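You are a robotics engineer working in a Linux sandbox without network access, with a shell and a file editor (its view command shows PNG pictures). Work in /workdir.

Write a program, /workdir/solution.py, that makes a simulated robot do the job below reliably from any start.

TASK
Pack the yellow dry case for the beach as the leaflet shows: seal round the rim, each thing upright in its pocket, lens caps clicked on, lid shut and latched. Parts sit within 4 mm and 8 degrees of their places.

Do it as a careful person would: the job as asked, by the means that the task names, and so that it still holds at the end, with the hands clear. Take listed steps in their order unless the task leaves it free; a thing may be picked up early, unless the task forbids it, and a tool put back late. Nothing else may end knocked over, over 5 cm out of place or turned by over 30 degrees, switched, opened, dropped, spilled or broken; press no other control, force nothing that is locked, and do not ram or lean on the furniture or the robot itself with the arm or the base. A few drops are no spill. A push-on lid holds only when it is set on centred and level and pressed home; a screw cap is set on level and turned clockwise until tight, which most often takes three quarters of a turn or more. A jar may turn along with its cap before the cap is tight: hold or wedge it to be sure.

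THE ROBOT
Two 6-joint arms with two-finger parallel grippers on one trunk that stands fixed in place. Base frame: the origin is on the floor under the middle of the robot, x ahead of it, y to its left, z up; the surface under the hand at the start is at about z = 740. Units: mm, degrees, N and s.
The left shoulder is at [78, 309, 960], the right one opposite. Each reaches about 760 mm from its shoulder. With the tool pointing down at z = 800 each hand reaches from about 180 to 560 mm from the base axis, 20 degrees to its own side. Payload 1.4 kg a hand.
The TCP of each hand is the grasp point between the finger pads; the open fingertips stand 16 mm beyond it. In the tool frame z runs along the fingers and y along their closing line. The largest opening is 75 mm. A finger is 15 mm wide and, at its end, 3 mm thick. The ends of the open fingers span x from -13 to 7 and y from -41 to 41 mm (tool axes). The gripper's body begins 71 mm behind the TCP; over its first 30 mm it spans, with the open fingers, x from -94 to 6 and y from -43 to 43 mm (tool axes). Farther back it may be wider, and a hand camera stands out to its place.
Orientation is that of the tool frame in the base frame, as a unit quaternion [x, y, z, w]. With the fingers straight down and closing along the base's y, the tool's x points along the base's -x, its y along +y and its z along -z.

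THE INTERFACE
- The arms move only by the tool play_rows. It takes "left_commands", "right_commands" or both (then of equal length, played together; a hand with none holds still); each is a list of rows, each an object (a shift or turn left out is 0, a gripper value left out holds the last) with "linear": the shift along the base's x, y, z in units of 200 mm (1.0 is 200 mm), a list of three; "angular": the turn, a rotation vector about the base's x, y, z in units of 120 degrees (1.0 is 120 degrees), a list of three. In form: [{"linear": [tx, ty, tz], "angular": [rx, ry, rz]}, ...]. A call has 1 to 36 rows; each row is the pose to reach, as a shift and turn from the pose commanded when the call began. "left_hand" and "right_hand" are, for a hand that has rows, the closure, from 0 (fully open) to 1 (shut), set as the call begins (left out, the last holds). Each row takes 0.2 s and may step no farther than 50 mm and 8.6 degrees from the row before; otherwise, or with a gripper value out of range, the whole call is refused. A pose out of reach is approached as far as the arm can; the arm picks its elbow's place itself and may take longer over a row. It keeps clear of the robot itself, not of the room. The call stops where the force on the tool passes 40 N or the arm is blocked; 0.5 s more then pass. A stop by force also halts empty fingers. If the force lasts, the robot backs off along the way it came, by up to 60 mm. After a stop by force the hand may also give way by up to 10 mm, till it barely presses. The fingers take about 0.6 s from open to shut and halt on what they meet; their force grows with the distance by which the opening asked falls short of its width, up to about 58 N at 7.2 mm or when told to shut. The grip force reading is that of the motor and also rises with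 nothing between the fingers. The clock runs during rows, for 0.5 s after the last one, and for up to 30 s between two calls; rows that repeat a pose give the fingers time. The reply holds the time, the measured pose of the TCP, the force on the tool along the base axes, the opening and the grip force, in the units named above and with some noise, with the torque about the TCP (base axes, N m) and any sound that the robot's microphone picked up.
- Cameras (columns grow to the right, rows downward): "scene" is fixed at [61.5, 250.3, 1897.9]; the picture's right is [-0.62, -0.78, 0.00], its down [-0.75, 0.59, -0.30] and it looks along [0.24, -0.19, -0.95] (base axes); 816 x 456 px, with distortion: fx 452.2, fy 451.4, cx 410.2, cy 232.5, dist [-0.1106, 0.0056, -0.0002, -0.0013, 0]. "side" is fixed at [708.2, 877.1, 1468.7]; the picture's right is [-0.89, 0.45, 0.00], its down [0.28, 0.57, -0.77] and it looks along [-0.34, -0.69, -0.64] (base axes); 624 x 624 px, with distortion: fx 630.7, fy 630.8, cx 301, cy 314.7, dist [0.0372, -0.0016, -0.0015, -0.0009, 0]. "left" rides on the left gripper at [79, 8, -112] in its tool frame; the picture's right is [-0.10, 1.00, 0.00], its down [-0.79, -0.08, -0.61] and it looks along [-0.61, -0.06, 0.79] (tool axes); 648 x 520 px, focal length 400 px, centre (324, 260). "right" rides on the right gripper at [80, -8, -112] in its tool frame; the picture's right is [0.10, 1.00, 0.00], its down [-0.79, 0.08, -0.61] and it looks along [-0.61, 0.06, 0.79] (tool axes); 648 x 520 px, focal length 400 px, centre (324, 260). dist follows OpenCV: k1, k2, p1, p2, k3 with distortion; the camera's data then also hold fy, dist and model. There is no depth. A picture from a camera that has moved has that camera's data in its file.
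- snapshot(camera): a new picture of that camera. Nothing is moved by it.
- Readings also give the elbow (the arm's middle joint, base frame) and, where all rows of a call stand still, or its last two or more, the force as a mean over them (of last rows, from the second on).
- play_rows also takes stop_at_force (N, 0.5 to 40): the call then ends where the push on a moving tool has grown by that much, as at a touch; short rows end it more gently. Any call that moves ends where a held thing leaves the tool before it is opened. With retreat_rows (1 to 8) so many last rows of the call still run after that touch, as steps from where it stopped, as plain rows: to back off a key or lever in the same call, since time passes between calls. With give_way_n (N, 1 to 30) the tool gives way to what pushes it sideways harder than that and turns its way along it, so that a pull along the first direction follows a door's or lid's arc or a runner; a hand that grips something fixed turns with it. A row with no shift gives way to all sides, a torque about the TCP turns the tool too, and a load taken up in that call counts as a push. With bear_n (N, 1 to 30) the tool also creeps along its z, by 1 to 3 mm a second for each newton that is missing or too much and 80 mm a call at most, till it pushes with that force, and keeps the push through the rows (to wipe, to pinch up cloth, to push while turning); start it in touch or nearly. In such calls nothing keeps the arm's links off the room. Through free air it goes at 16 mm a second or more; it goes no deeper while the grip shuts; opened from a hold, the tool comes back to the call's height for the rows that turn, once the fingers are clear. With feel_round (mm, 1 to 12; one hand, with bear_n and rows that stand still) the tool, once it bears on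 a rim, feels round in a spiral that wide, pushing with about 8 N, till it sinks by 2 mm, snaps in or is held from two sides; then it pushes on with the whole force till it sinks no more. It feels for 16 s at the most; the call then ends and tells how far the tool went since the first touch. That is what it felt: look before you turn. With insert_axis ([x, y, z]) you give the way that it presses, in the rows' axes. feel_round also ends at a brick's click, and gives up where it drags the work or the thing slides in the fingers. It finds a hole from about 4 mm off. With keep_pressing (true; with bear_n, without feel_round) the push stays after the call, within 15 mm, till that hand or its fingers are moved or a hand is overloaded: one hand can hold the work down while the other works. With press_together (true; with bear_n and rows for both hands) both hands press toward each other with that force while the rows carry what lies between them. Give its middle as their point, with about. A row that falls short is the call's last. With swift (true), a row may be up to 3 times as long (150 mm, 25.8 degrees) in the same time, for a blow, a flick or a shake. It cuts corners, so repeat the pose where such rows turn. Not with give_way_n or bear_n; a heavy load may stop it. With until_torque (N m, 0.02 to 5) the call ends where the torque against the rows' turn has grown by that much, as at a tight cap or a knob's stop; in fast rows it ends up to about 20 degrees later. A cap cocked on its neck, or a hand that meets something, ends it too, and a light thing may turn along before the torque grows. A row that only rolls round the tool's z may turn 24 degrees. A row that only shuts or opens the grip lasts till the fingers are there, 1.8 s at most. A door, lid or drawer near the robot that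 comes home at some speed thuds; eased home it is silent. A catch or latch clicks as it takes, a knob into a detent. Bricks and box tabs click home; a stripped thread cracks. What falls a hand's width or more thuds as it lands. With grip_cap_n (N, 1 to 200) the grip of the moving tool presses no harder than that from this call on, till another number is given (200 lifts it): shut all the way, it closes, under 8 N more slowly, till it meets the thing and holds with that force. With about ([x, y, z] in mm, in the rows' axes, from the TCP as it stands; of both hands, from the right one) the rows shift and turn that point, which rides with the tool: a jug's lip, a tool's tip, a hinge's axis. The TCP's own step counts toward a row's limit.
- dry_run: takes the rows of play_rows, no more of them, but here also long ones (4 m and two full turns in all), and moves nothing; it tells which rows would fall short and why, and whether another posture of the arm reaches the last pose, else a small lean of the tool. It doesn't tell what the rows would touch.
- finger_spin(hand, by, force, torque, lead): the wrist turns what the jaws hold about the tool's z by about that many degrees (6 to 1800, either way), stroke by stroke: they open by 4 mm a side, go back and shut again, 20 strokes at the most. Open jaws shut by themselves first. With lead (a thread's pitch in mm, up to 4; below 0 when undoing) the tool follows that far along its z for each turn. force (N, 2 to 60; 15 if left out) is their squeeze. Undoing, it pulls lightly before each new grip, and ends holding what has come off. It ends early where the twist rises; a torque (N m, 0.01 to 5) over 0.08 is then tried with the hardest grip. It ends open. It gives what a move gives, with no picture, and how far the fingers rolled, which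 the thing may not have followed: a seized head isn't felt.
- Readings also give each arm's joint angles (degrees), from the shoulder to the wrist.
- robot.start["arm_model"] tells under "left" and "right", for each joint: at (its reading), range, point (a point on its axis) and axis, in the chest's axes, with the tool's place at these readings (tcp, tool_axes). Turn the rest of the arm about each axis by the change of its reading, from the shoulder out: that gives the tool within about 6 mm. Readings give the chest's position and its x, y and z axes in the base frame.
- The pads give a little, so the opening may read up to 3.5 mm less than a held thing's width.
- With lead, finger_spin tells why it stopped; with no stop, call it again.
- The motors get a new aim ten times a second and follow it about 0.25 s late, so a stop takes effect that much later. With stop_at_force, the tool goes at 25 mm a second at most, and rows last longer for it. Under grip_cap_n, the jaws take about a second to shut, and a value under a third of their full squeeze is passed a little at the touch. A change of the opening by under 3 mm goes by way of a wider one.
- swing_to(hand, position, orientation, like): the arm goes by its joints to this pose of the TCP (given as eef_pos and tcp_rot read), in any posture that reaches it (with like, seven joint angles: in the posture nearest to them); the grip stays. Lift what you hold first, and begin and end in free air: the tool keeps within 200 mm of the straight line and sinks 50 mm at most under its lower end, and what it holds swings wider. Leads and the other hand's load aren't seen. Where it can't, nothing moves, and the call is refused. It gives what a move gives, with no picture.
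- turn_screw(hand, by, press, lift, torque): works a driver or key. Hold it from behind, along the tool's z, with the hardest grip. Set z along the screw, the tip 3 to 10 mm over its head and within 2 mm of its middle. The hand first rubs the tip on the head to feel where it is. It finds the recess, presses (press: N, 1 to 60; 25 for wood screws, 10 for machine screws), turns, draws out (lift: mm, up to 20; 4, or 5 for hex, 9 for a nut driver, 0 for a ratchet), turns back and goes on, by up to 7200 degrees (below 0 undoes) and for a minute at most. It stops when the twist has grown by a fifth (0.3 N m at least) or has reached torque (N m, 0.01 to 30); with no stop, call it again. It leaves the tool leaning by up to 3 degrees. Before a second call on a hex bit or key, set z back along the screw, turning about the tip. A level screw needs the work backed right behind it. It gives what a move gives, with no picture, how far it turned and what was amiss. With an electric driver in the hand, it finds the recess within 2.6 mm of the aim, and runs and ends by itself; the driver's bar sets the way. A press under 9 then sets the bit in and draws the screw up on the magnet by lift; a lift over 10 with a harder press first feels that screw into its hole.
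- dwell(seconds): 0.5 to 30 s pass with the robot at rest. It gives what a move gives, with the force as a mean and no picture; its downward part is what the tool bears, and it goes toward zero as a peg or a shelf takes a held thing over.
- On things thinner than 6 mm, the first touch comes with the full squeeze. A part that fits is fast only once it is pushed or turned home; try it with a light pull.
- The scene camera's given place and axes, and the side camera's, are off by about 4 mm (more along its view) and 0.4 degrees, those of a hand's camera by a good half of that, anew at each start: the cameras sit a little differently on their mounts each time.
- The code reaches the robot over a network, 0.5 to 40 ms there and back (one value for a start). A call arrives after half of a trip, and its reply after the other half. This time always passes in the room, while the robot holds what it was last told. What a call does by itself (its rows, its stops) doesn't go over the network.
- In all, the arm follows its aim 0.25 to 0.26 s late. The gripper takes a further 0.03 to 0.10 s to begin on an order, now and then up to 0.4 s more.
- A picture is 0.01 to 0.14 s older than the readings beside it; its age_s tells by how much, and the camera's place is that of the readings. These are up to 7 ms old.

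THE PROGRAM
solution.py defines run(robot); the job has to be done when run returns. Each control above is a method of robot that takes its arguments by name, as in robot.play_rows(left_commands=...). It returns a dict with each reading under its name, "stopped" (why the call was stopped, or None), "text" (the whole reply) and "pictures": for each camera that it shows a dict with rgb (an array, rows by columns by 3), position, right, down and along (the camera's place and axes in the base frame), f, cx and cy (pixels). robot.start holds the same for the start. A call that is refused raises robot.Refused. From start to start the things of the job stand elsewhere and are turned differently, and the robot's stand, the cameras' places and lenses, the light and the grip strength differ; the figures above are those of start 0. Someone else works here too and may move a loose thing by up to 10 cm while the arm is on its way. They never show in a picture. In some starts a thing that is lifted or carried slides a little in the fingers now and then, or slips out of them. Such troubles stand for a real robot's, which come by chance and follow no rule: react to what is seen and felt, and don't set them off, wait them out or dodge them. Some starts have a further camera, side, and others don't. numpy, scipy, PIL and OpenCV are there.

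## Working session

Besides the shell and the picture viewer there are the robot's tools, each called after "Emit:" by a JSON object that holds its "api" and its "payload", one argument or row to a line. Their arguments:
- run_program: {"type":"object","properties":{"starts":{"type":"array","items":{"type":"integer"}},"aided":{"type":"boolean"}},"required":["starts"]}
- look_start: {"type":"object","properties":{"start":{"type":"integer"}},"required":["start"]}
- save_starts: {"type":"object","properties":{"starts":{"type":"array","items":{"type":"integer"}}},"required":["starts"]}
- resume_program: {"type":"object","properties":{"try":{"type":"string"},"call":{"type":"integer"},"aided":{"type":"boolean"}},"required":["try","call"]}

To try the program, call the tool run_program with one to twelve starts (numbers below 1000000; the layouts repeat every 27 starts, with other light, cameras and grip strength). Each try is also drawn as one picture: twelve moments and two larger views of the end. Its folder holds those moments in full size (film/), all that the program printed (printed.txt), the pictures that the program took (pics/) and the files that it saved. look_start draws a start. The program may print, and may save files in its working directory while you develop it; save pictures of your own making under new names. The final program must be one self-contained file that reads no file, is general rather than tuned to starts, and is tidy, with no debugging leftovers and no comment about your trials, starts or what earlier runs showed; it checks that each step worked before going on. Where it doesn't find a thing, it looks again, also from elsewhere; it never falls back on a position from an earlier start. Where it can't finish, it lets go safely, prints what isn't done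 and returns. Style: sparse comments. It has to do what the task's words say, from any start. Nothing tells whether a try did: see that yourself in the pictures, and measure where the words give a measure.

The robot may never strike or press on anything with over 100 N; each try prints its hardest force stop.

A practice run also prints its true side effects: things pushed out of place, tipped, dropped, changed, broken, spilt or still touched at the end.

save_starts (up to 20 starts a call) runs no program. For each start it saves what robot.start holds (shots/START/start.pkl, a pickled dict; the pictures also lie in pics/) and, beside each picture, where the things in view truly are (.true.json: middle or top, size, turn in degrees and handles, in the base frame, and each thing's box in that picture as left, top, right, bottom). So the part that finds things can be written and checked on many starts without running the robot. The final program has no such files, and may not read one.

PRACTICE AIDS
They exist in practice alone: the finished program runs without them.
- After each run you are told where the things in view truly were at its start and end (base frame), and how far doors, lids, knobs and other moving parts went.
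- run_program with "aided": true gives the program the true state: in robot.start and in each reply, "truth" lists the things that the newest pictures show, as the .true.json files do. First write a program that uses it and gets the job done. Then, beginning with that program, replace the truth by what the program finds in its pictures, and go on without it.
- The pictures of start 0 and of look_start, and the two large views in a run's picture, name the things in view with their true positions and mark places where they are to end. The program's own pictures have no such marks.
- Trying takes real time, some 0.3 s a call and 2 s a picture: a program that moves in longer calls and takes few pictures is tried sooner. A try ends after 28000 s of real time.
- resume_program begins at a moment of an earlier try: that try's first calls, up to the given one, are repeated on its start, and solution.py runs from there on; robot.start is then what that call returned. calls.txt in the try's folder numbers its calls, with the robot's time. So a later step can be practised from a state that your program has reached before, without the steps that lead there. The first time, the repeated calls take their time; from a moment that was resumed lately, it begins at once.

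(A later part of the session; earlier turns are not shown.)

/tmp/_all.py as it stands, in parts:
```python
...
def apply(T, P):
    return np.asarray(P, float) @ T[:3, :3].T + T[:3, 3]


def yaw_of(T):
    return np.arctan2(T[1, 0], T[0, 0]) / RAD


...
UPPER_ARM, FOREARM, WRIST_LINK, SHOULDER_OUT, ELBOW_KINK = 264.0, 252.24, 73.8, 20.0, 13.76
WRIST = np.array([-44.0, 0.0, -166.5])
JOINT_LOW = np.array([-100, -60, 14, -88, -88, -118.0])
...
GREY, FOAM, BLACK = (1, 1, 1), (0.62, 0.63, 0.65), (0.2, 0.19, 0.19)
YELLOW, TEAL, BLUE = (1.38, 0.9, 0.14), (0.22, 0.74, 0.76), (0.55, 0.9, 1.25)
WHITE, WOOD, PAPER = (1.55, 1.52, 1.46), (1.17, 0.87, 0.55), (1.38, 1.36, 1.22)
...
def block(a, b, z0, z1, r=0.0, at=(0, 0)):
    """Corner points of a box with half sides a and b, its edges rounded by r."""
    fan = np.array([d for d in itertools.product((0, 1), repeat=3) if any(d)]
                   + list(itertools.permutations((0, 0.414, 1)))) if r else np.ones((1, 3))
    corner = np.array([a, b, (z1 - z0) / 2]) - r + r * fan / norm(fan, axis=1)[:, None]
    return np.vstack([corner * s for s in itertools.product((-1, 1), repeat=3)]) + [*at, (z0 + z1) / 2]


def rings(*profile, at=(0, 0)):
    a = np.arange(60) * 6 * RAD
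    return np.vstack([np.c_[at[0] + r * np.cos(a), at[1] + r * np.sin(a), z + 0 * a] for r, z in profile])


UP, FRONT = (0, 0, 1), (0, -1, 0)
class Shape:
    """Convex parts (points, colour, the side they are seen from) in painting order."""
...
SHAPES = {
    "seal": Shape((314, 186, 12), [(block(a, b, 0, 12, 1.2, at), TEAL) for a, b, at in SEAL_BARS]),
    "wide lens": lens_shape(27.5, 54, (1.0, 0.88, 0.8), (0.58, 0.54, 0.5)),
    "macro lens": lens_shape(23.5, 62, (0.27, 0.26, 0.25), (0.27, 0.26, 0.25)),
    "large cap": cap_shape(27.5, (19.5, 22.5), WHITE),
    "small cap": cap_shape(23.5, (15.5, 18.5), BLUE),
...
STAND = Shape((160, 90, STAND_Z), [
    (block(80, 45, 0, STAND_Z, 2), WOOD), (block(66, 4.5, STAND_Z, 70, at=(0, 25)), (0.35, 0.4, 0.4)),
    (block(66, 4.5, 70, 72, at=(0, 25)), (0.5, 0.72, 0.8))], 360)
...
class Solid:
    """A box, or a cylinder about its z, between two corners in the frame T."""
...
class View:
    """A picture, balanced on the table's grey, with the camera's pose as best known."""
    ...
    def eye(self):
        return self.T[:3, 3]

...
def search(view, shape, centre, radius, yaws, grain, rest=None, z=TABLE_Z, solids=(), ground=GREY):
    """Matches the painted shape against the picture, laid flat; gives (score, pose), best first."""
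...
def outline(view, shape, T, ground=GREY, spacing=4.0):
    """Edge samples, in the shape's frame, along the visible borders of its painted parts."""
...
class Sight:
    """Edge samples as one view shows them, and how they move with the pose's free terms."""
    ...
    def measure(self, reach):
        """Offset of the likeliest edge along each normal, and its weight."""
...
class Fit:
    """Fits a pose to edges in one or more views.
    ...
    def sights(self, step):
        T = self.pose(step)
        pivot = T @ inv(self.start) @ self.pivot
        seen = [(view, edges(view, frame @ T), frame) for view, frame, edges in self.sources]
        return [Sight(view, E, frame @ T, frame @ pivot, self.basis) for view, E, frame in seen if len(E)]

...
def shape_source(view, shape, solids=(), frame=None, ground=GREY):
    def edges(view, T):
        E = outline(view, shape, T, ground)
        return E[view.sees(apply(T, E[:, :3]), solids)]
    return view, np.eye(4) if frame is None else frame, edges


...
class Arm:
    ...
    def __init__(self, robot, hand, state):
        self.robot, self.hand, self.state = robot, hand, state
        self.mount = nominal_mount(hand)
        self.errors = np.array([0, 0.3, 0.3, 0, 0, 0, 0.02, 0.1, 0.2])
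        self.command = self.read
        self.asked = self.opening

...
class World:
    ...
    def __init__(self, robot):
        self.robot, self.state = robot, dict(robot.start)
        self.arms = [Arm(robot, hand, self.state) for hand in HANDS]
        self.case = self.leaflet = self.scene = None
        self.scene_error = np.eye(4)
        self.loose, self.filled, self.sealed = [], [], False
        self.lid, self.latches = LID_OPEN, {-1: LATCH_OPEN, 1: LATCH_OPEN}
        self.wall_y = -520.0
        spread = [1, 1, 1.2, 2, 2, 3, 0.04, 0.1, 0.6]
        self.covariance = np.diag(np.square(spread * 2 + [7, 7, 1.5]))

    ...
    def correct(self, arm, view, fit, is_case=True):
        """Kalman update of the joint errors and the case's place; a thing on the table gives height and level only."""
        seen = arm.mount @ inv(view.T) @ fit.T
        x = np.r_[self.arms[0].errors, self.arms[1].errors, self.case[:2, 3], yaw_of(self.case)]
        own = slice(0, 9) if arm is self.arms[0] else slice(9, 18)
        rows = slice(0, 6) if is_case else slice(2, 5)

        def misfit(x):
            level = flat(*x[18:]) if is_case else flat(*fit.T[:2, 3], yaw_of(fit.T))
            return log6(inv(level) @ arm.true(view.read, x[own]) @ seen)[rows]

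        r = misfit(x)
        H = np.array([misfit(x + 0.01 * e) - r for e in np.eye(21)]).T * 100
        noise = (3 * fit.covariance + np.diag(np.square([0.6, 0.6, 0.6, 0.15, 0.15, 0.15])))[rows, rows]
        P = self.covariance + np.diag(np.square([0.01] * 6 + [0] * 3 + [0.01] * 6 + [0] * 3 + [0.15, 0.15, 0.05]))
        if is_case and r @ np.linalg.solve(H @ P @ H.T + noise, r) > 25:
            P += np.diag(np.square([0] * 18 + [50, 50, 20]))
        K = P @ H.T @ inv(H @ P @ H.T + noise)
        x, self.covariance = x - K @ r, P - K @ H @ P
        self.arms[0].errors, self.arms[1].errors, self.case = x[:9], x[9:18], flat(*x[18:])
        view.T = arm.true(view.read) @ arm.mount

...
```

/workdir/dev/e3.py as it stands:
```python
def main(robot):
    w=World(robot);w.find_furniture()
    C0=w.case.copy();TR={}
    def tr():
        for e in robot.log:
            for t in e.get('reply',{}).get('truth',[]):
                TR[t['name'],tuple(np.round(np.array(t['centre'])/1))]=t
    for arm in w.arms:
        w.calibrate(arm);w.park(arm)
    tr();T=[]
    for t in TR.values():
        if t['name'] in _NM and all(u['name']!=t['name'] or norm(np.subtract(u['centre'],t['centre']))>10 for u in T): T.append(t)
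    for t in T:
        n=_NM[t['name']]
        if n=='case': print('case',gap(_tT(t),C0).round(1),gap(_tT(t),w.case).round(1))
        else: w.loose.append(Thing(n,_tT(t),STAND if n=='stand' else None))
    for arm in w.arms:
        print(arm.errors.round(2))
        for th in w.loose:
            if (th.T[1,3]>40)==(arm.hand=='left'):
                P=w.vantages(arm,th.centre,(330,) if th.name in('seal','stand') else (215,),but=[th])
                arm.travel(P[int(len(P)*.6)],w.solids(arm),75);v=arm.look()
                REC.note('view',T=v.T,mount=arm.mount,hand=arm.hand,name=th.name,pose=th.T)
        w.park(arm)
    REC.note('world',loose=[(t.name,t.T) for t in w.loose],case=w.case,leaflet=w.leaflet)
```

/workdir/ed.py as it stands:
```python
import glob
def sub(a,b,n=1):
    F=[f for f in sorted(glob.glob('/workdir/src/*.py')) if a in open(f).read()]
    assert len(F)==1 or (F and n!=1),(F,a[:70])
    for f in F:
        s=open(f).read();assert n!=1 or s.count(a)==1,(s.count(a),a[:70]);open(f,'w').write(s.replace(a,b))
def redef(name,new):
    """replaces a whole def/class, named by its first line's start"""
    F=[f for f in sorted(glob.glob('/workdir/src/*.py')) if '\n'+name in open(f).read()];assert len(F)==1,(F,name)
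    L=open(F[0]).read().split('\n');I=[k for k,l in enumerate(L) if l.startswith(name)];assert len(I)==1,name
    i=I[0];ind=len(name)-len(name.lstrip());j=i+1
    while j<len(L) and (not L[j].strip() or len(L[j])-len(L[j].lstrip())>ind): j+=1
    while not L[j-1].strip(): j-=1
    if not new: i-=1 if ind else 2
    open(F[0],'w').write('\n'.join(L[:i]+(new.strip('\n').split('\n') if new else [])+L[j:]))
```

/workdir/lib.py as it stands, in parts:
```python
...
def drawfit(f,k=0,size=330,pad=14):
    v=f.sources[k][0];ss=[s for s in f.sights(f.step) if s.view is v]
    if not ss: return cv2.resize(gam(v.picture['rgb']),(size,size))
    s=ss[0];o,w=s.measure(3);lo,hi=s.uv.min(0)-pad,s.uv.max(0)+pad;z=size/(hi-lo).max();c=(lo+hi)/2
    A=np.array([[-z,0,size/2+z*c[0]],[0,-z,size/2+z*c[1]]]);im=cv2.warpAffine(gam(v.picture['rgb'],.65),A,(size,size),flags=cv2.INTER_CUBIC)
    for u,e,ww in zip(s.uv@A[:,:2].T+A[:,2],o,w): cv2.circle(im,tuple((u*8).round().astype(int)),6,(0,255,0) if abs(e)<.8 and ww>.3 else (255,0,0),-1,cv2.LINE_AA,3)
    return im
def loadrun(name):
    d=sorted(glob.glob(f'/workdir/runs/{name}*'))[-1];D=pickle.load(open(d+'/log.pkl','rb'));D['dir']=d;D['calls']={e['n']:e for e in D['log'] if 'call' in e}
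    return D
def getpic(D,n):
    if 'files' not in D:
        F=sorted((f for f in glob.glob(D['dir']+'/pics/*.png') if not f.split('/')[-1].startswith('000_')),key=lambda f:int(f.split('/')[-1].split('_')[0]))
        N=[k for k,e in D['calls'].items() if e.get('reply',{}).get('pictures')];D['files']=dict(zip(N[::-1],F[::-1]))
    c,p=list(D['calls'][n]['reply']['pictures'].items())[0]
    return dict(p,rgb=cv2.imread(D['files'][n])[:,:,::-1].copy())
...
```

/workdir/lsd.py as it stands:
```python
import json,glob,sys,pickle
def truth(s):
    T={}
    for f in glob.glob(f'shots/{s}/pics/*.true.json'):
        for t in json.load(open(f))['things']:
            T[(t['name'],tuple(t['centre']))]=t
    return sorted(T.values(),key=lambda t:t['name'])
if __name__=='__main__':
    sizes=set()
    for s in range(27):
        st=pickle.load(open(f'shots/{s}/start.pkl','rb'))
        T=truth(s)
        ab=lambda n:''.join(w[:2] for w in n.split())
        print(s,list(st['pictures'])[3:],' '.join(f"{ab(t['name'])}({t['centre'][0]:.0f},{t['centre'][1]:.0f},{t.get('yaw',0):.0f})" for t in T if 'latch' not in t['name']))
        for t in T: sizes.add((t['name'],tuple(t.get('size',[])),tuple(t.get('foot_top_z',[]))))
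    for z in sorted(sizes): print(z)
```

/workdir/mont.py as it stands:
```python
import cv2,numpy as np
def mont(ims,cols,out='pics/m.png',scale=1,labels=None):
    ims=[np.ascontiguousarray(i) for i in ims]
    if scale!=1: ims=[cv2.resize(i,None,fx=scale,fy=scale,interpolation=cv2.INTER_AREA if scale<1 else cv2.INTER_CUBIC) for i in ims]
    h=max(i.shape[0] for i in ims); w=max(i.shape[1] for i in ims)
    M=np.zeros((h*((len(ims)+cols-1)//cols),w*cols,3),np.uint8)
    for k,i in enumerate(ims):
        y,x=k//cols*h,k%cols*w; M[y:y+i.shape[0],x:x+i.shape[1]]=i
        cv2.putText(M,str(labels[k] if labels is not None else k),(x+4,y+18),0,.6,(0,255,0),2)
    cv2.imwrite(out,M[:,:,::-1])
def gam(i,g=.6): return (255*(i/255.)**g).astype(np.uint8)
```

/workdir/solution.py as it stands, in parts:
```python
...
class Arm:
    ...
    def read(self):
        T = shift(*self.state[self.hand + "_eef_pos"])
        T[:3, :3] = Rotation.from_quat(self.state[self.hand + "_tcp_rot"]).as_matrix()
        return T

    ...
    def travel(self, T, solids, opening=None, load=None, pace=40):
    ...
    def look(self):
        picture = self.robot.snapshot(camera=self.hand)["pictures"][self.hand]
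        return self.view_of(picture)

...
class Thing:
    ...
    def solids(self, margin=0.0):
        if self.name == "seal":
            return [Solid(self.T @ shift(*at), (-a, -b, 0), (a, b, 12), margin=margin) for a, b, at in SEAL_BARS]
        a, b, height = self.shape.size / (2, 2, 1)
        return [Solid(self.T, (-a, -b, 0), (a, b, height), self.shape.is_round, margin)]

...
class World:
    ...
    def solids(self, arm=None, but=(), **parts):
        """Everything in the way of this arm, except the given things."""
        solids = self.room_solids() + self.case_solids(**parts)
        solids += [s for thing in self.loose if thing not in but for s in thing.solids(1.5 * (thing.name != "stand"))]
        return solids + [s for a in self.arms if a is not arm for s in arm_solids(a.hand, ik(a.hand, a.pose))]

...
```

```bash
cd /workdir && python3 - <<'E'
from ed import *
sub('WRIST = np.array([-44.0, 0.0, -166.5])','WRIST = np.array([-44.8, 0.0, -166.8])')
sub('0.02, 0.1, 0.2])','0.0, 0.14, 0.2])')
sub('[1, 1, 1.2, 2, 2, 3, 0.04, 0.1, 0.6]','[0.8, 0.8, 1, 2, 2, 3, 0.03, 0.08, 0.4]')
sub('[0.6, 0.6, 0.6, 0.15, 0.15, 0.15]','[0.9, 0.9, 0.9, 0.18, 0.18, 0.18]')
E
cat > fs.py <<'E'
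from lib import *
def views(name):
    D=loadrun(name);W=[e for e in D['log'] if e.get('tag')=='world'][0]
    for e in D['log']:
        if e.get('tag')=='view': yield e['name'],View(getpic(D,e['n']),e['T'],e['mount'],75),e['pose']
def fitone(n,v,T):
    sh=STAND if n=='stand' else SHAPES[n];z=T[2,3]
    g=WOOD if z>742 else GREY
    S=[Solid(T,(-90,-22,-10),(90,22,10))] if z>742 else []
    f=search(v,sh,T[:2,3],25,yaw_of(T)+np.arange(-4,5,2),1.2 if n not in('seal','stand') else 2.5,z=z,ground=g,solids=S)
    return (f[0][0] if f else 0),Fit([shape_source(v,sh,S,ground=g)],f[0][1] if f else T,(1.5,1.5,1.5,.3,.3,0 if sh.is_round else 2))
if __name__=='__main__':
    ims=[];lab=[]
    for name in sys.argv[1:]:
      seen=set()
      for n,v,T in views(name):
        if n in seen: continue
        seen.add(n);s,f=fitone(n,v,T);ims.append(drawfit(f,size=390));lab.append(f'{s:.2f} {f.quality:.2f} {f.T[2,3]-T[2,3]:.1f}')
    mont(ims,4,labels=lab)
E
python3 fs.py 008_start0
```

```text
(no output)
```

View /workdir/pics/m.png

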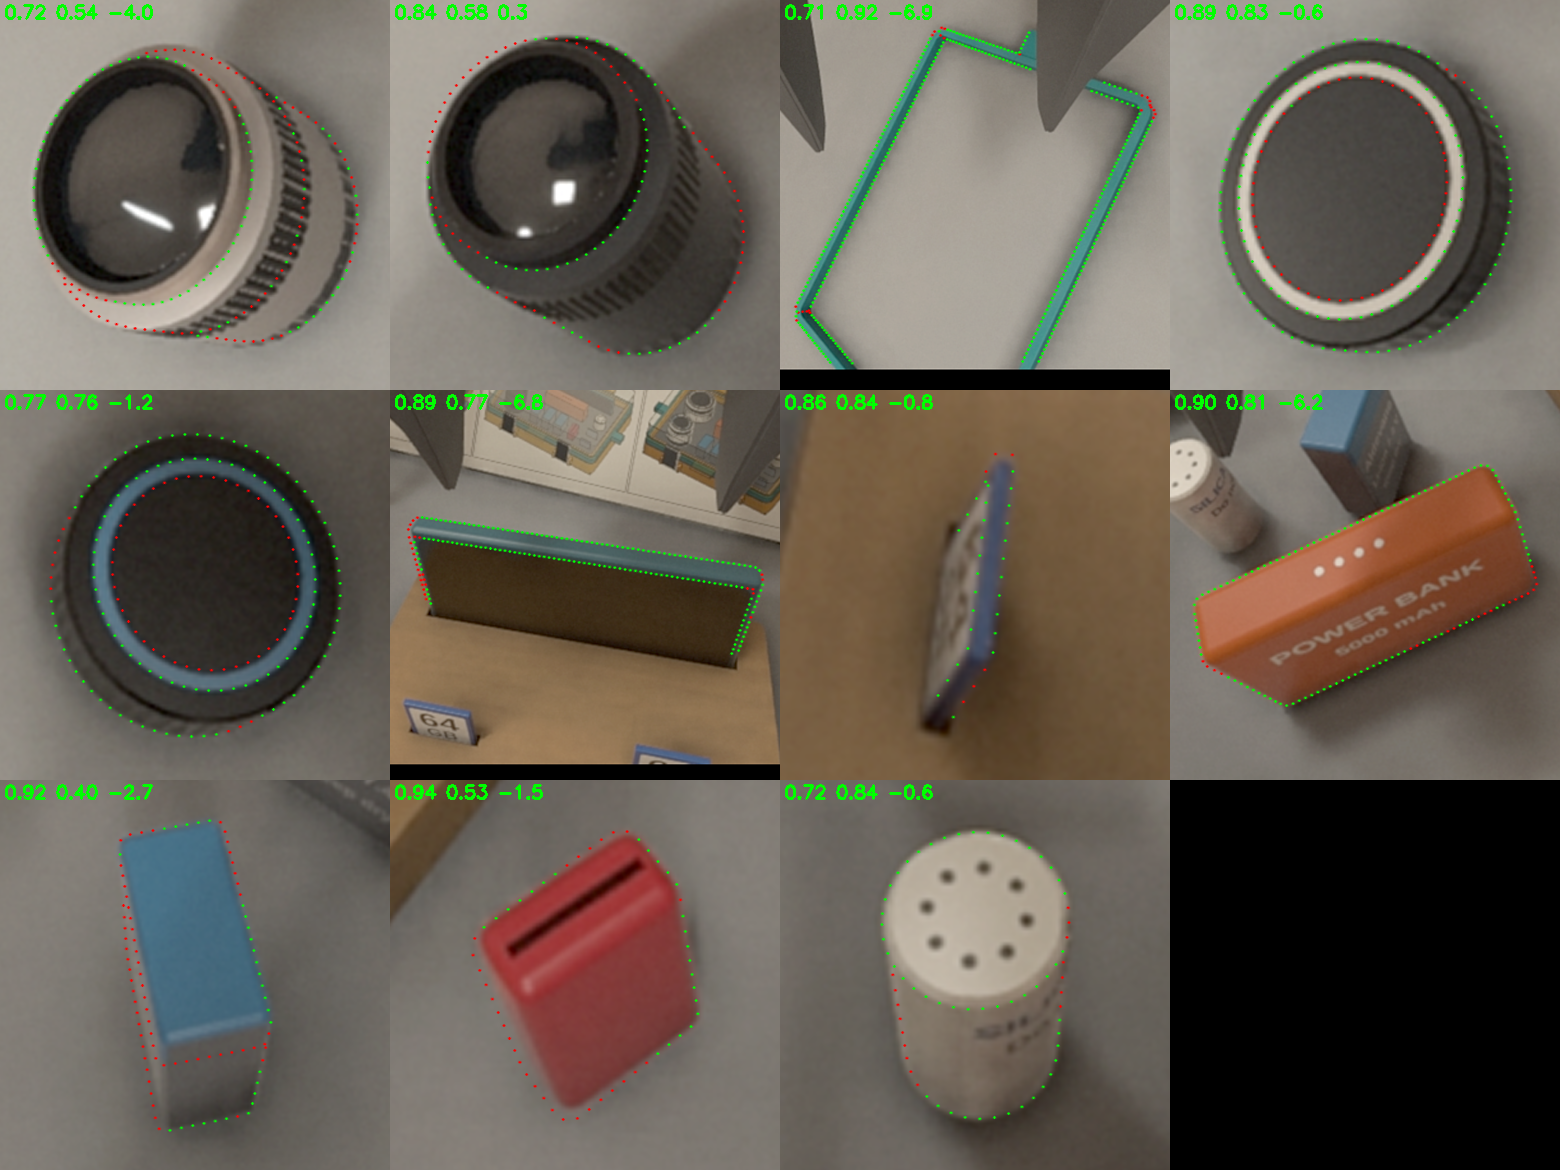

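```bash
cd /workdir && python3 - <<'E'
s=open('dev/e3.py').read()
s=s.replace('''but=[th])
                arm.travel(P[int(len(P)*.6)],w.solids(arm),75);v=arm.look()
                REC.note''','''but=[th],steepest=68)
                for k in (len(P)//4,len(P)*3//4,-1):
                  arm.travel(P[k],w.solids(arm),75);v=arm.look()
                  REC.note''')
open('dev/e3.py','w').write(s)
E
cat src/*.py dev/rec.py dev/e3.py > solution.py
```

```text
(no output)
```

Emit:
{"api": "run_program", "payload": {
  "starts": [13,14],
  "aided": true
}}

```text
start 13: the program ran to its end; ended at 243 s after 111 calls; force stops 0; side effects: none; picture: runs/009_start13/film.png
truly, at the start (base frame, mm): dry case middle [414.0, -35.0, 766.0], turned -76.0 degrees; wide lens middle [266.0, 447.0, 767.0], turned 62.0 degrees; macro lens middle [224.0, 24.0, 771.0], turned 153.0 degrees; spare phone middle [505.0, -361.0, 779.0], turned -80.0 degrees; camera card middle [449.0, -330.0, 762.0], turned -80.0 degrees; camera card middle [463.0, -409.0, 762.0], turned -80.0 degrees; orange power bank middle [361.0, -453.0, 769.0], turned 57.0 degrees; spare battery middle [273.0, -236.0, 766.0], turned 88.0 degrees; spare battery middle [337.0, -242.0, 766.0], turned -98.0 degrees; spare battery middle [334.0, -377.0, 766.0], turned -85.0 degrees; pocket card reader middle [226.0, -130.0, 763.0], turned -145.0 degrees; silica gel canister middle [242.0, -299.0, 763.0], turned -147.0 degrees; case seal middle [572.0, 350.0, 746.0], turned 48.0 degrees; large lens cap middle [337.0, 230.0, 746.0], turned -99.0 degrees; small lens cap middle [263.0, 310.0, 746.0], turned -65.0 degrees; left dry case latch middle [276.0, 1.0, 769.0], turned to 65.0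 degrees (shut 0.0, open 65.0)
truly, at the end (base frame, mm): dry case middle [414.0, -35.0, 766.0], turned -76.0 degrees; wide lens middle [266.0, 447.0, 767.0], turned 62.0 degrees; macro lens middle [224.0, 24.0, 771.0], turned 153.0 degrees; spare phone middle [505.0, -361.0, 779.0], turned -80.0 degrees; camera card middle [449.0, -330.0, 762.0], turned -80.0 degrees; camera card middle [463.0, -409.0, 762.0], turned -80.0 degrees; orange power bank middle [361.0, -453.0, 769.0], turned 57.0 degrees; spare battery middle [273.0, -236.0, 766.0], turned 88.0 degrees; spare battery middle [337.0, -242.0, 766.0], turned -98.0 degrees; spare battery middle [334.0, -377.0, 766.0], turned -85.0 degrees; pocket card reader middle [226.0, -130.0, 763.0], turned -145.0 degrees; silica gel canister middle [242.0, -299.0, 763.0], turned -147.0 degrees; case seal middle [572.0, 350.0, 746.0], turned 48.0 degrees; large lens cap middle [337.0, 230.0, 746.0], turned -99.0 degrees; small lens cap middle [263.0, 310.0, 746.0], turned -65.0 degrees; right dry case latch middle [308.0, -131.0, 769.0], turned to 65.0 degrees (shut 0.0, open 65.0)
truly, parts that move: left dry case latch turns from 0 (shut) to 65 (open) degrees: 65 at the start, 65 to 65 on the way, 65 at the end; right dry case latch turns from 0 (shut) to 65 (open) degrees: 65 at the start, 65 to 65 on the way, 65 at the end; dry case lid turns from 0 (shut) to 122 (open) degrees: 122 at the start, 122 to 122 on the way, 122 at the end
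case [ 1.6 -5.4  0.   0.   0.  -0.1] [-0.2  8.2  0.   0.   0.   0.9]
[ 2.46  1.06  0.31  1.13 -2.26  2.55 -0.03  0.1  -0.28]
[-0.49  0.45  0.22 -1.51  2.51  2.78  0.    0.14  0.01]

start 14: the program ran to its end; ended at 258 s after 117 calls; force stops 0; side effects: none; picture: runs/009_start14/film.png
truly, at the start (base frame, mm): dry case middle [390.0, 49.0, 766.0], turned -91.0 degrees; wide lens middle [363.0, 601.0, 767.0], turned 63.0 degrees; macro lens middle [197.0, 82.0, 771.0], turned 81.0 degrees; spare phone middle [434.0, -258.0, 779.0], turned -85.0 degrees; camera card middle [381.0, -223.0, 762.0], turned -85.0 degrees; camera card middle [388.0, -303.0, 762.0], turned -85.0 degrees; orange power bank middle [278.0, -167.0, 769.0], turned -11.0 degrees; spare battery middle [273.0, -358.0, 766.0], turned 20.0 degrees; spare battery middle [214.0, -94.0, 766.0], turned 39.0 degrees; spare battery middle [389.0, -410.0, 766.0], turned -138.0 degrees; pocket card reader middle [209.0, -429.0, 763.0], turned 12.0 degrees; silica gel canister middle [507.0, -307.0, 763.0], turned -92.0 degrees; case seal middle [543.0, 430.0, 746.0], turned 174.0 degrees; large lens cap middle [385.0, 267.0, 746.0], turned 119.0 degrees; small lens cap middle [242.0, 352.0, 746.0], turned -35.0 degrees; left dry case latch middle [265.0, 118.0, 769.0], turned to 65.0 degrees (shut 0.0, open 65.0)
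truly, at the end (base frame, mm): dry case middle [390.0, 49.0, 766.0], turned -91.0 degrees; wide lens middle [363.0, 601.0, 767.0], turned 63.0 degrees; macro lens middle [197.0, 82.0, 771.0], turned 81.0 degrees; spare phone middle [434.0, -258.0, 779.0], turned -85.0 degrees; camera card middle [381.0, -223.0, 762.0], turned -85.0 degrees; camera card middle [388.0, -303.0, 762.0], turned -85.0 degrees; orange power bank middle [278.0, -167.0, 769.0], turned -11.0 degrees; spare battery middle [273.0, -358.0, 766.0], turned 20.0 degrees; spare battery middle [214.0, -94.0, 766.0], turned 39.0 degrees; spare battery middle [389.0, -410.0, 766.0], turned -138.0 degrees; pocket card reader middle [209.0, -429.0, 763.0], turned 12.0 degrees; silica gel canister middle [507.0, -307.0, 763.0], turned -92.0 degrees; case seal middle [543.0, 430.0, 746.0], turned 174.0 degrees; large lens cap middle [385.0, 267.0, 746.0], turned 119.0 degrees; small lens cap middle [242.0, 352.0, 746.0], turned -35.0 degrees; left dry case latch middle [265.0, 118.0, 769.0], turned to 65.0 degrees (shut 0.0, open 65.0)
truly, parts that move: left dry case latch turns from 0 (shut) to 65 (open) degrees: 65 at the start, 65 to 65 on the way, 65 at the end; right dry case latch turns from 0 (shut) to 65 (open) degrees: 65 at the start, 65 to 65 on the way, 65 at the end; dry case lid turns from 0 (shut) to 122 (open) degrees: 122 at the start, 122 to 122 on the way, 122 at the end
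case [ 1.6 -8.6  0.   0.   0.   0.3] [3.3 6.4 0.  0.  0.  1.5]
[ 0.74  0.13  0.35 -1.18  0.79  0.24  0.01  0.15  0.09]
[ 1.06  0.51 -0.14 -2.87 -0.88  0.33 -0.    0.13  0.11]
```

```bash
cd /workdir; ls -l --time-style=full-iso runs/009*/log.pkl; cat > t.py <<'E'
from fs import *
ims=[];V={}
for n,v,T in views('009_start14'): V[n]=(v,T)
for n,(v,T) in V.items():
    s,f=fitone(n,v,T);ims.append(drawfit(f,size=390))
mont(ims,4)
E
python3 t.py
```

```text
-rw-r--r-- 1 agent agent 4802498 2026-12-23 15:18:35.564487014 +0000 runs/009_start13/log.pkl
-rw-r--r-- 1 agent agent 4826948 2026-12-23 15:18:52.672486246 +0000 runs/009_start14/log.pkl
```

View /workdir/pics/m.png

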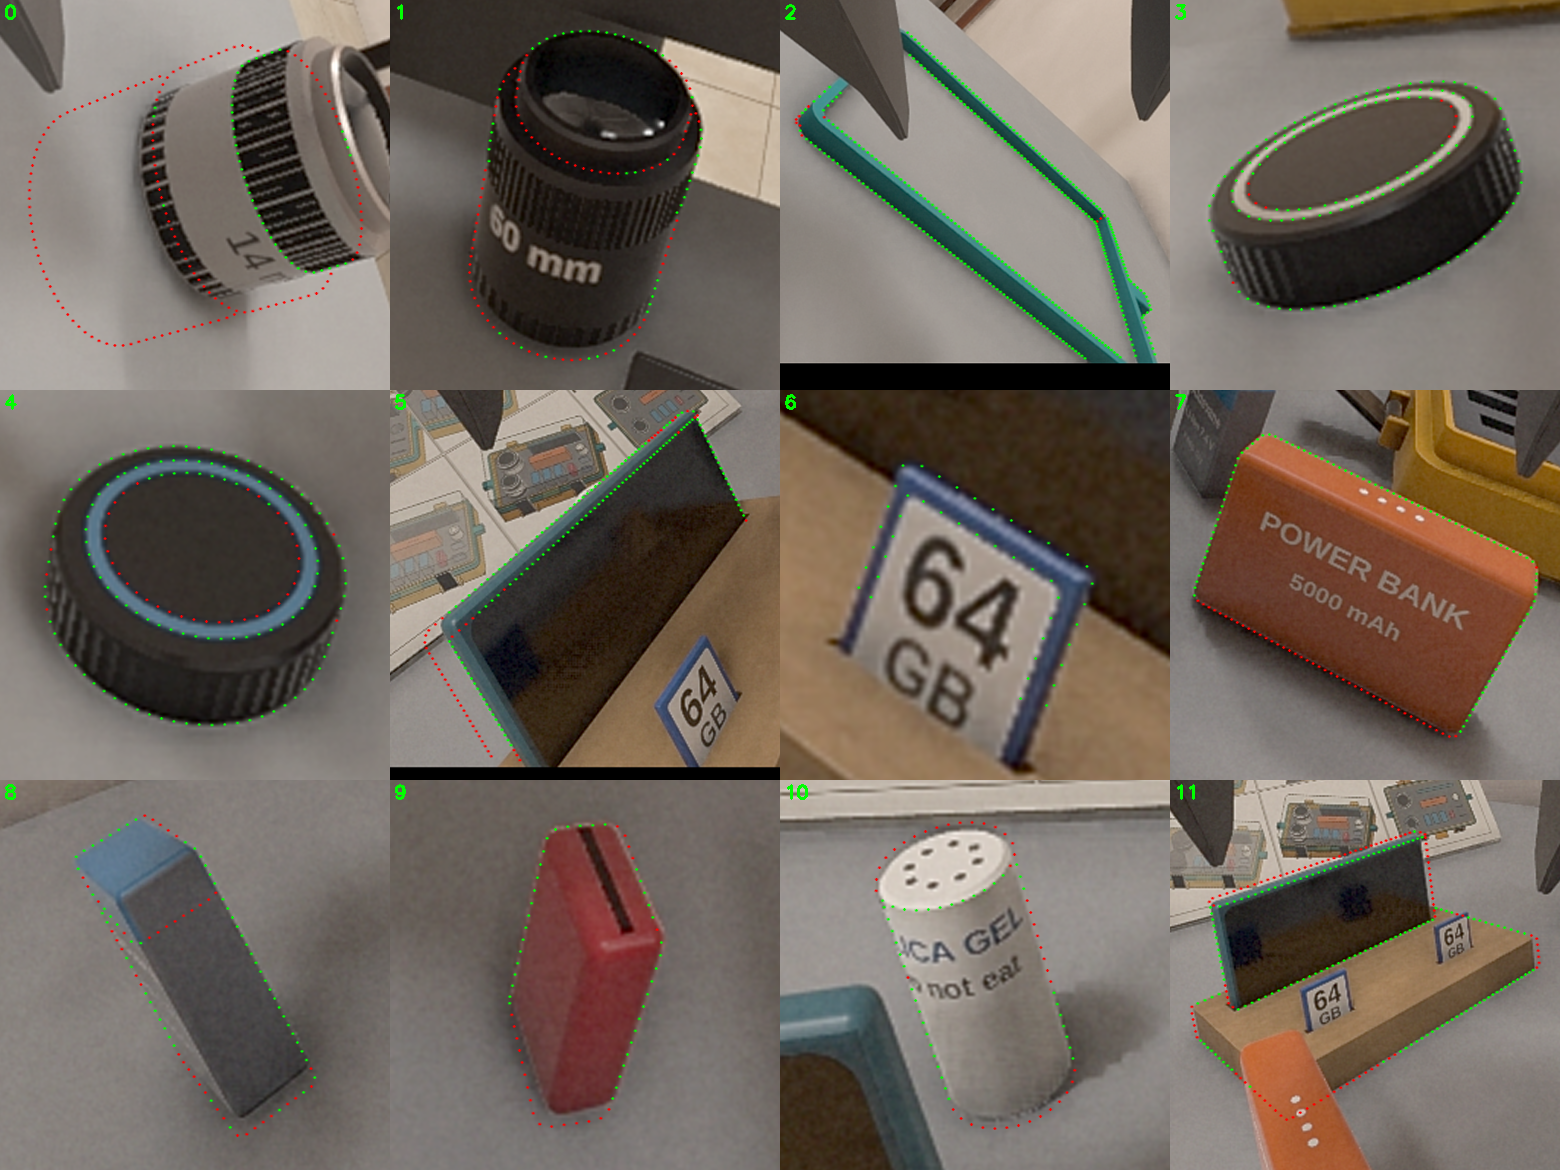

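```bash
cd /workdir; cat > dims.py <<'E'
from fs import *
from scipy.spatial import cKDTree
SIL=(1.0,.92,.87);DK=(.33,.31,.3);BK=(.3,.29,.28)
M={'wide lens':([26.5,43,46,24.5,22,53,7,24,40],lambda r,z1,z2,r2,rn,h,b0,b1,b2:[(rings((r-.5,0),(r,1),(r,b0)),DK),(rings((r,b0),(r,b1)),SIL),(rings((r,b1),(r,b2)),DK),(rings((r,b2),(r,z1),(r2,z2)),SIL),(rings((rn,z2),(rn,h)),SIL),(rings((rn,h)),BLACK)]),
'macro lens':([22.5,51,54,20.5,18,61],lambda r,z1,z2,r2,rn,h:[(rings((r-.5,0),(r,1),(r,z1),(r2,z2)),BK),(rings((rn,z2),(rn,h)),BK)]),
'large cap':([27,11,12.5,20,22.3],lambda r,z,h,a,b:[(rings((r,0),(r,z),(r-1.4,h)),BLACK),(rings((b,h)),WHITE,UP),(rings((a,h)),BLACK,UP)]),
'small cap':([23,11,12.5,16,18.3],lambda r,z,h,a,b:[(rings((r,0),(r,z),(r-1.4,h)),BLACK),(rings((b,h)),BLUE,UP),(rings((a,h)),BLACK,UP)]),
'power bank':([46,10,57,3],lambda a,b,h,r:[(block(a,b,0,h,r),(1.25,.47,.2))]),
'phone':([65,4.2,65,2.5],lambda a,b,h,r:[(block(a,b,0,h,r),(.4,.6,.66))]),
'battery':([8.5,17.3,51,1.2],lambda a,b,h,r:[(block(a,b,0,h,r),(.55,.56,.58)),(block(a,b,h-2*r,h,r),BLUE)]),
'canister':([11.5,45.5,.7],lambda r,h,c:[(rings((r-c,0),(r,c),(r,h-c),(r-c,h)),(1.2,1.16,1.08)),(rings((r-c/2,h-c/2)),WHITE)]),
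'card reader':([6,12.5,45,2.2],lambda a,b,h,r:[(block(a,b,0,h,r),(1.1,.3,.28))]),
'card':([11.7,1.1,31.5,10,29.5],lambda a,b,h,c,d:[(block(a,b,0,h,.5),(.3,.38,.66)),(block(c,0,9,d,at=(0,-b)),(1.2,1.17,1.1),FRONT)]),
'seal':([132,89,2.6,12,156,8],lambda a,b,t,h,e,w:[(block(u,v,0,h,1.0,at),TEAL) for s in(-1,1) for u,v,at in((t,b-1,(s*a,0)),(a-1,t,(0,s*b)),((e-a)/2,w,(s*(e+a)/2,0)))])}
V={}
for name in('008_start0','008_start3','009_start13','009_start14'):
    for n,v,T in views(name): V.setdefault(n,[]).append((v,T))
ims=[]
for n in (sys.argv[1:] or M):
    p0,mk=M[n];p0=np.array(p0,float);p=p0.copy();base=SHAPES[n];sh=lambda p:Shape(base.size,mk(*p),base.turn)
    for it in range(4):
        SHAPES[n]=sh(p);F=[fitone(n,v,T) for v,T in V[n]];sc=[f[0] for f in F];F=[f[1] for f in F];A=np.eye(len(p));b=(p0-p)*1.;SP=[sh(p+.15*e) for e in np.eye(len(p))]
        for f in F:
            if f.quality<.45: continue
            s=f.sights(f.step)[0];v=s.view;o,w=s.measure(3);W=w/(1+(o/(1.5 if it<2 else .8))**2)**2;Jp=[]
            for S in SP:
                E=outline(v,S,f.T,spacing=1);u=Sight(v,E,f.T,f.T,np.eye(6)[:1]);k=cKDTree(np.c_[u.uv,u.normal*8,u.change*8]).query(np.c_[s.uv,s.normal*8,s.change*8])[1]
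                Jp.append((((u.uv[k]-s.uv)*u.normal[k]).sum(1)/.15).clip(-4,4))
            Jp=np.array(Jp).T;J=s.rate;P=np.diag([.01,.01,4,1,1,.1]);I=inv(J.T@(J*W[:,None])+P);B=Jp.T@(J*W[:,None])
            A+=Jp.T@(Jp*W[:,None])-B@I@B.T;b+=Jp.T@(W*o)-B@I@(J.T@(W*o)-P@f.step)
        p=p+np.linalg.solve(A,b)
    print(n,p,'sd',np.diag(inv(A))**.5,'\n  q',np.array([f.quality for f in F]),'dz',np.array([f.step[2]*1.5 for f in F]).round(1),'sc',np.min(sc).round(2))
    ims.append(drawfit(F[-2],size=310))
mont(ims,4)
E
python3 dims.py
```

```text
wide lens [27.48 41.91 45.81 24.3  22.25 51.95  7.11 26.21 40.62] sd [0.07 0.48 0.93 0.92 0.05 0.14 0.13 0.13 0.15] 
  q [0.82 0.76 0.62 0.83 0.84 0.86 0.85 0.3 ] dz [-0.1  1.6  0.3  0.1  0.1 -0.6 -0.8  1.5] sc 0.41
macro lens [23.27 52.95 54.11 20.61 18.65 60.14] sd [0.06 0.28 0.91 0.91 0.18 0.24] 
  q [0.71 0.79 0.63 0.72 0.82 0.71 0.78 0.75] dz [ 0.2  0.1  1.7  0.8  1.1 -0.3 -0.5 -1.2] sc 0.68
large cap [26.86 11.22 12.77 19.83 22.22] sd [0.06 0.17 0.09 0.04 0.04] 
  q [0.97 0.94 0.93 0.97 0.96 0.99 0.96 0.98] dz [ 1.8  0.3 -0.1 -1.3 -0.4  0.1 -0.9  0.5] sc 0.87
small cap [23.   11.33 12.82 16.01 18.35] sd [0.06 0.21 0.13 0.04 0.04] 
  q [0.92 0.97 0.96 0.95 0.95 0.89 0.96 0.96] dz [ 0.4 -0.  -0.1  0.7 -0.  -0.5  0.1 -0.5] sc 0.78
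power bank [45.76 10.03 55.96  3.56] sd [0.09 0.05 0.19 0.2 ] 
  q [0.88 0.85 0.93 0.91 0.78 0.95 0.97 0.85] dz [ 0.8 -0.8  0.9 -0.4 -1.1  0.4 -0.3 -0.3] sc 0.83
phone [63.8   4.05 63.31  2.71] sd [0.47 0.25 0.66 0.42] 
  q [0.52 0.01 0.04 0.86 0.61 0.75 0.85 0.88] dz [-0.3 -0.   0.  -1.  -1.3 -0.2  0.3 -0.1] sc 0.8
battery [ 8.37 17.22 50.51  1.01] sd [0.02 0.03 0.16 0.1 ] 
  q [0.7  0.62 0.62 0.72 0.78 0.73 0.71 0.84 0.64 0.74 0.83 0.66 0.61 0.56 0.35 0.65 0.71 0.79 0.72 0.79 0.86 0.74 0.68 0.77] dz [ 0.5 -0.1  0.8  0.1  0.1 -1.1  0.4  0.4 -0.4 -1.1 -0.3 -0.3  0.7  0.9  4.6  0.7  1.1 -0.2  1.7  0.3  0.4 -0.4 -1.   0.3] sc 0.75
canister [11.9  43.97  0.43] sd [0.05 0.22 0.13] 
  q [0.79 0.9  0.88 0.88 0.85 0.94 0.75 0.8 ] dz [ 0.8 -0.2  0.4  1.   0.5 -0.9 -0.8 -0.9] sc 0.58
card reader [ 6.31 12.51 45.08  2.92] sd [0.09 0.12 0.36 0.29] 
  q [0.93 0.84 0.82 0.91 0.88 0.75 0.85 0.8 ] dz [-0.9  0.2  0.4 -0.3  0.2  0.5  0.2 -0.2] sc 0.81
card [11.51  0.97 31.63  9.78 29.63] sd [0.07 0.05 0.12 0.07 0.11] 
  q [0.93 0.95 0.95 0.98 0.84 0.33 0.97 0.96 0.78 0.9  0.79 0.99 0.92 0.94 0.98 0.85] dz [-0.7 -0.2 -0.8 -0.2 -0.3  0.2 -0.2 -0.4 -1.  -0.1 -0.1 -0.3 -5.7 -0.1 -0.6 -3.8] sc 0.72
seal [130.31  87.95   2.86  11.48 153.8    8.28] sd [0.15 0.1  0.03 0.07 0.21 0.09] 
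  q [0.95 0.93 0.95 0.92 0.87 0.96 0.94 0.93] dz [-1.5  1.2 -1.8 -0.5 -1.  -0.8 -0.2  1. ] sc 0.7
```

View /workdir/pics/m.png

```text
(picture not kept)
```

```bash
cd /workdir; python3 - <<'E'
s=open('dims.py').read()
s=s.replace("    ims.append(drawfit(F[-2],size=310))","""    ims.append(drawfit(F[-2],size=310))
    G={}
    for f,(v,T) in zip(F,V[n]):
        if f.quality>.6: G.setdefault(tuple(T[:3,3]),[]).append((v.eye,apply(f.T,(0,0,base.height/2))))
    for k,g in G.items():
        if len(g)>2:
            N=[np.eye(3)-np.outer(b-a,b-a)/((b-a)@(b-a)) for a,b in g];X=np.linalg.solve(sum(N),sum(m@a for m,(a,b) in zip(N,g)))
            print('TRI',n,'dz',round(X[2]-k[2]-base.height/2,1),'scale',np.array([norm(X-a)/norm(b-a) for a,b in g]).round(3).tolist(),'cond',round(np.linalg.eigvalsh(sum(N))[0],2))""")
open('dims.py','w').write(s)
E
python3 dims.py | grep TRI
```

```text
TRI wide lens dz -0.7 scale [1.005, 1.004, 1.007] cond 0.52
TRI macro lens dz 2.2 scale [0.998, 0.994, 0.987] cond 0.28
TRI macro lens dz -0.8 scale [1.002, 1.002, 0.998] cond 0.75
TRI large cap dz -1.6 scale [1.007, 1.002, 1.012] cond 0.49
TRI large cap dz -1.2 scale [1.006, 1.003, 1.019] cond 0.78
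TRI small cap dz -2.4 scale [1.011, 1.018, 1.014] cond 0.44
TRI small cap dz -1.8 scale [1.007, 1.011, 1.008] cond 0.83
TRI power bank dz -4.1 scale [1.024, 1.024, 1.029] cond 0.31
TRI power bank dz -2.1 scale [1.013, 1.011, 1.013] cond 0.86
TRI phone dz -3.0 scale [1.013, 1.029, 1.031] cond 0.77
TRI battery dz -3.0 scale [1.016, 1.017, 1.022] cond 0.55
TRI battery dz -3.9 scale [1.016, 1.021, 1.027] cond 0.81
TRI battery dz -2.4 scale [1.015, 1.02, 1.016] cond 0.82
TRI battery dz -1.5 scale [1.015, 1.01, 1.014] cond 0.76
TRI battery dz -2.3 scale [1.011, 1.01, 1.024] cond 0.49
TRI canister dz -1.8 scale [1.012, 1.015, 1.015] cond 0.84
TRI canister dz -4.5 scale [1.018, 1.026, 1.027] cond 0.44
TRI card reader dz -2.5 scale [1.015, 1.014, 1.015] cond 0.24
TRI card reader dz -1.3 scale [1.008, 1.007, 1.008] cond 0.25
TRI card dz -5.4 scale [1.029, 1.037, 1.047] cond 0.93
TRI card dz -3.3 scale [1.015, 1.028, 0.965] cond 0.69
TRI card dz -3.8 scale [1.018, 1.031, 0.991] cond 0.43
TRI seal dz -1.9 scale [1.0, 1.005, 1.011] cond 0.35
TRI seal dz -1.6 scale [1.001, 1.014, 1.015] cond 0.68
```

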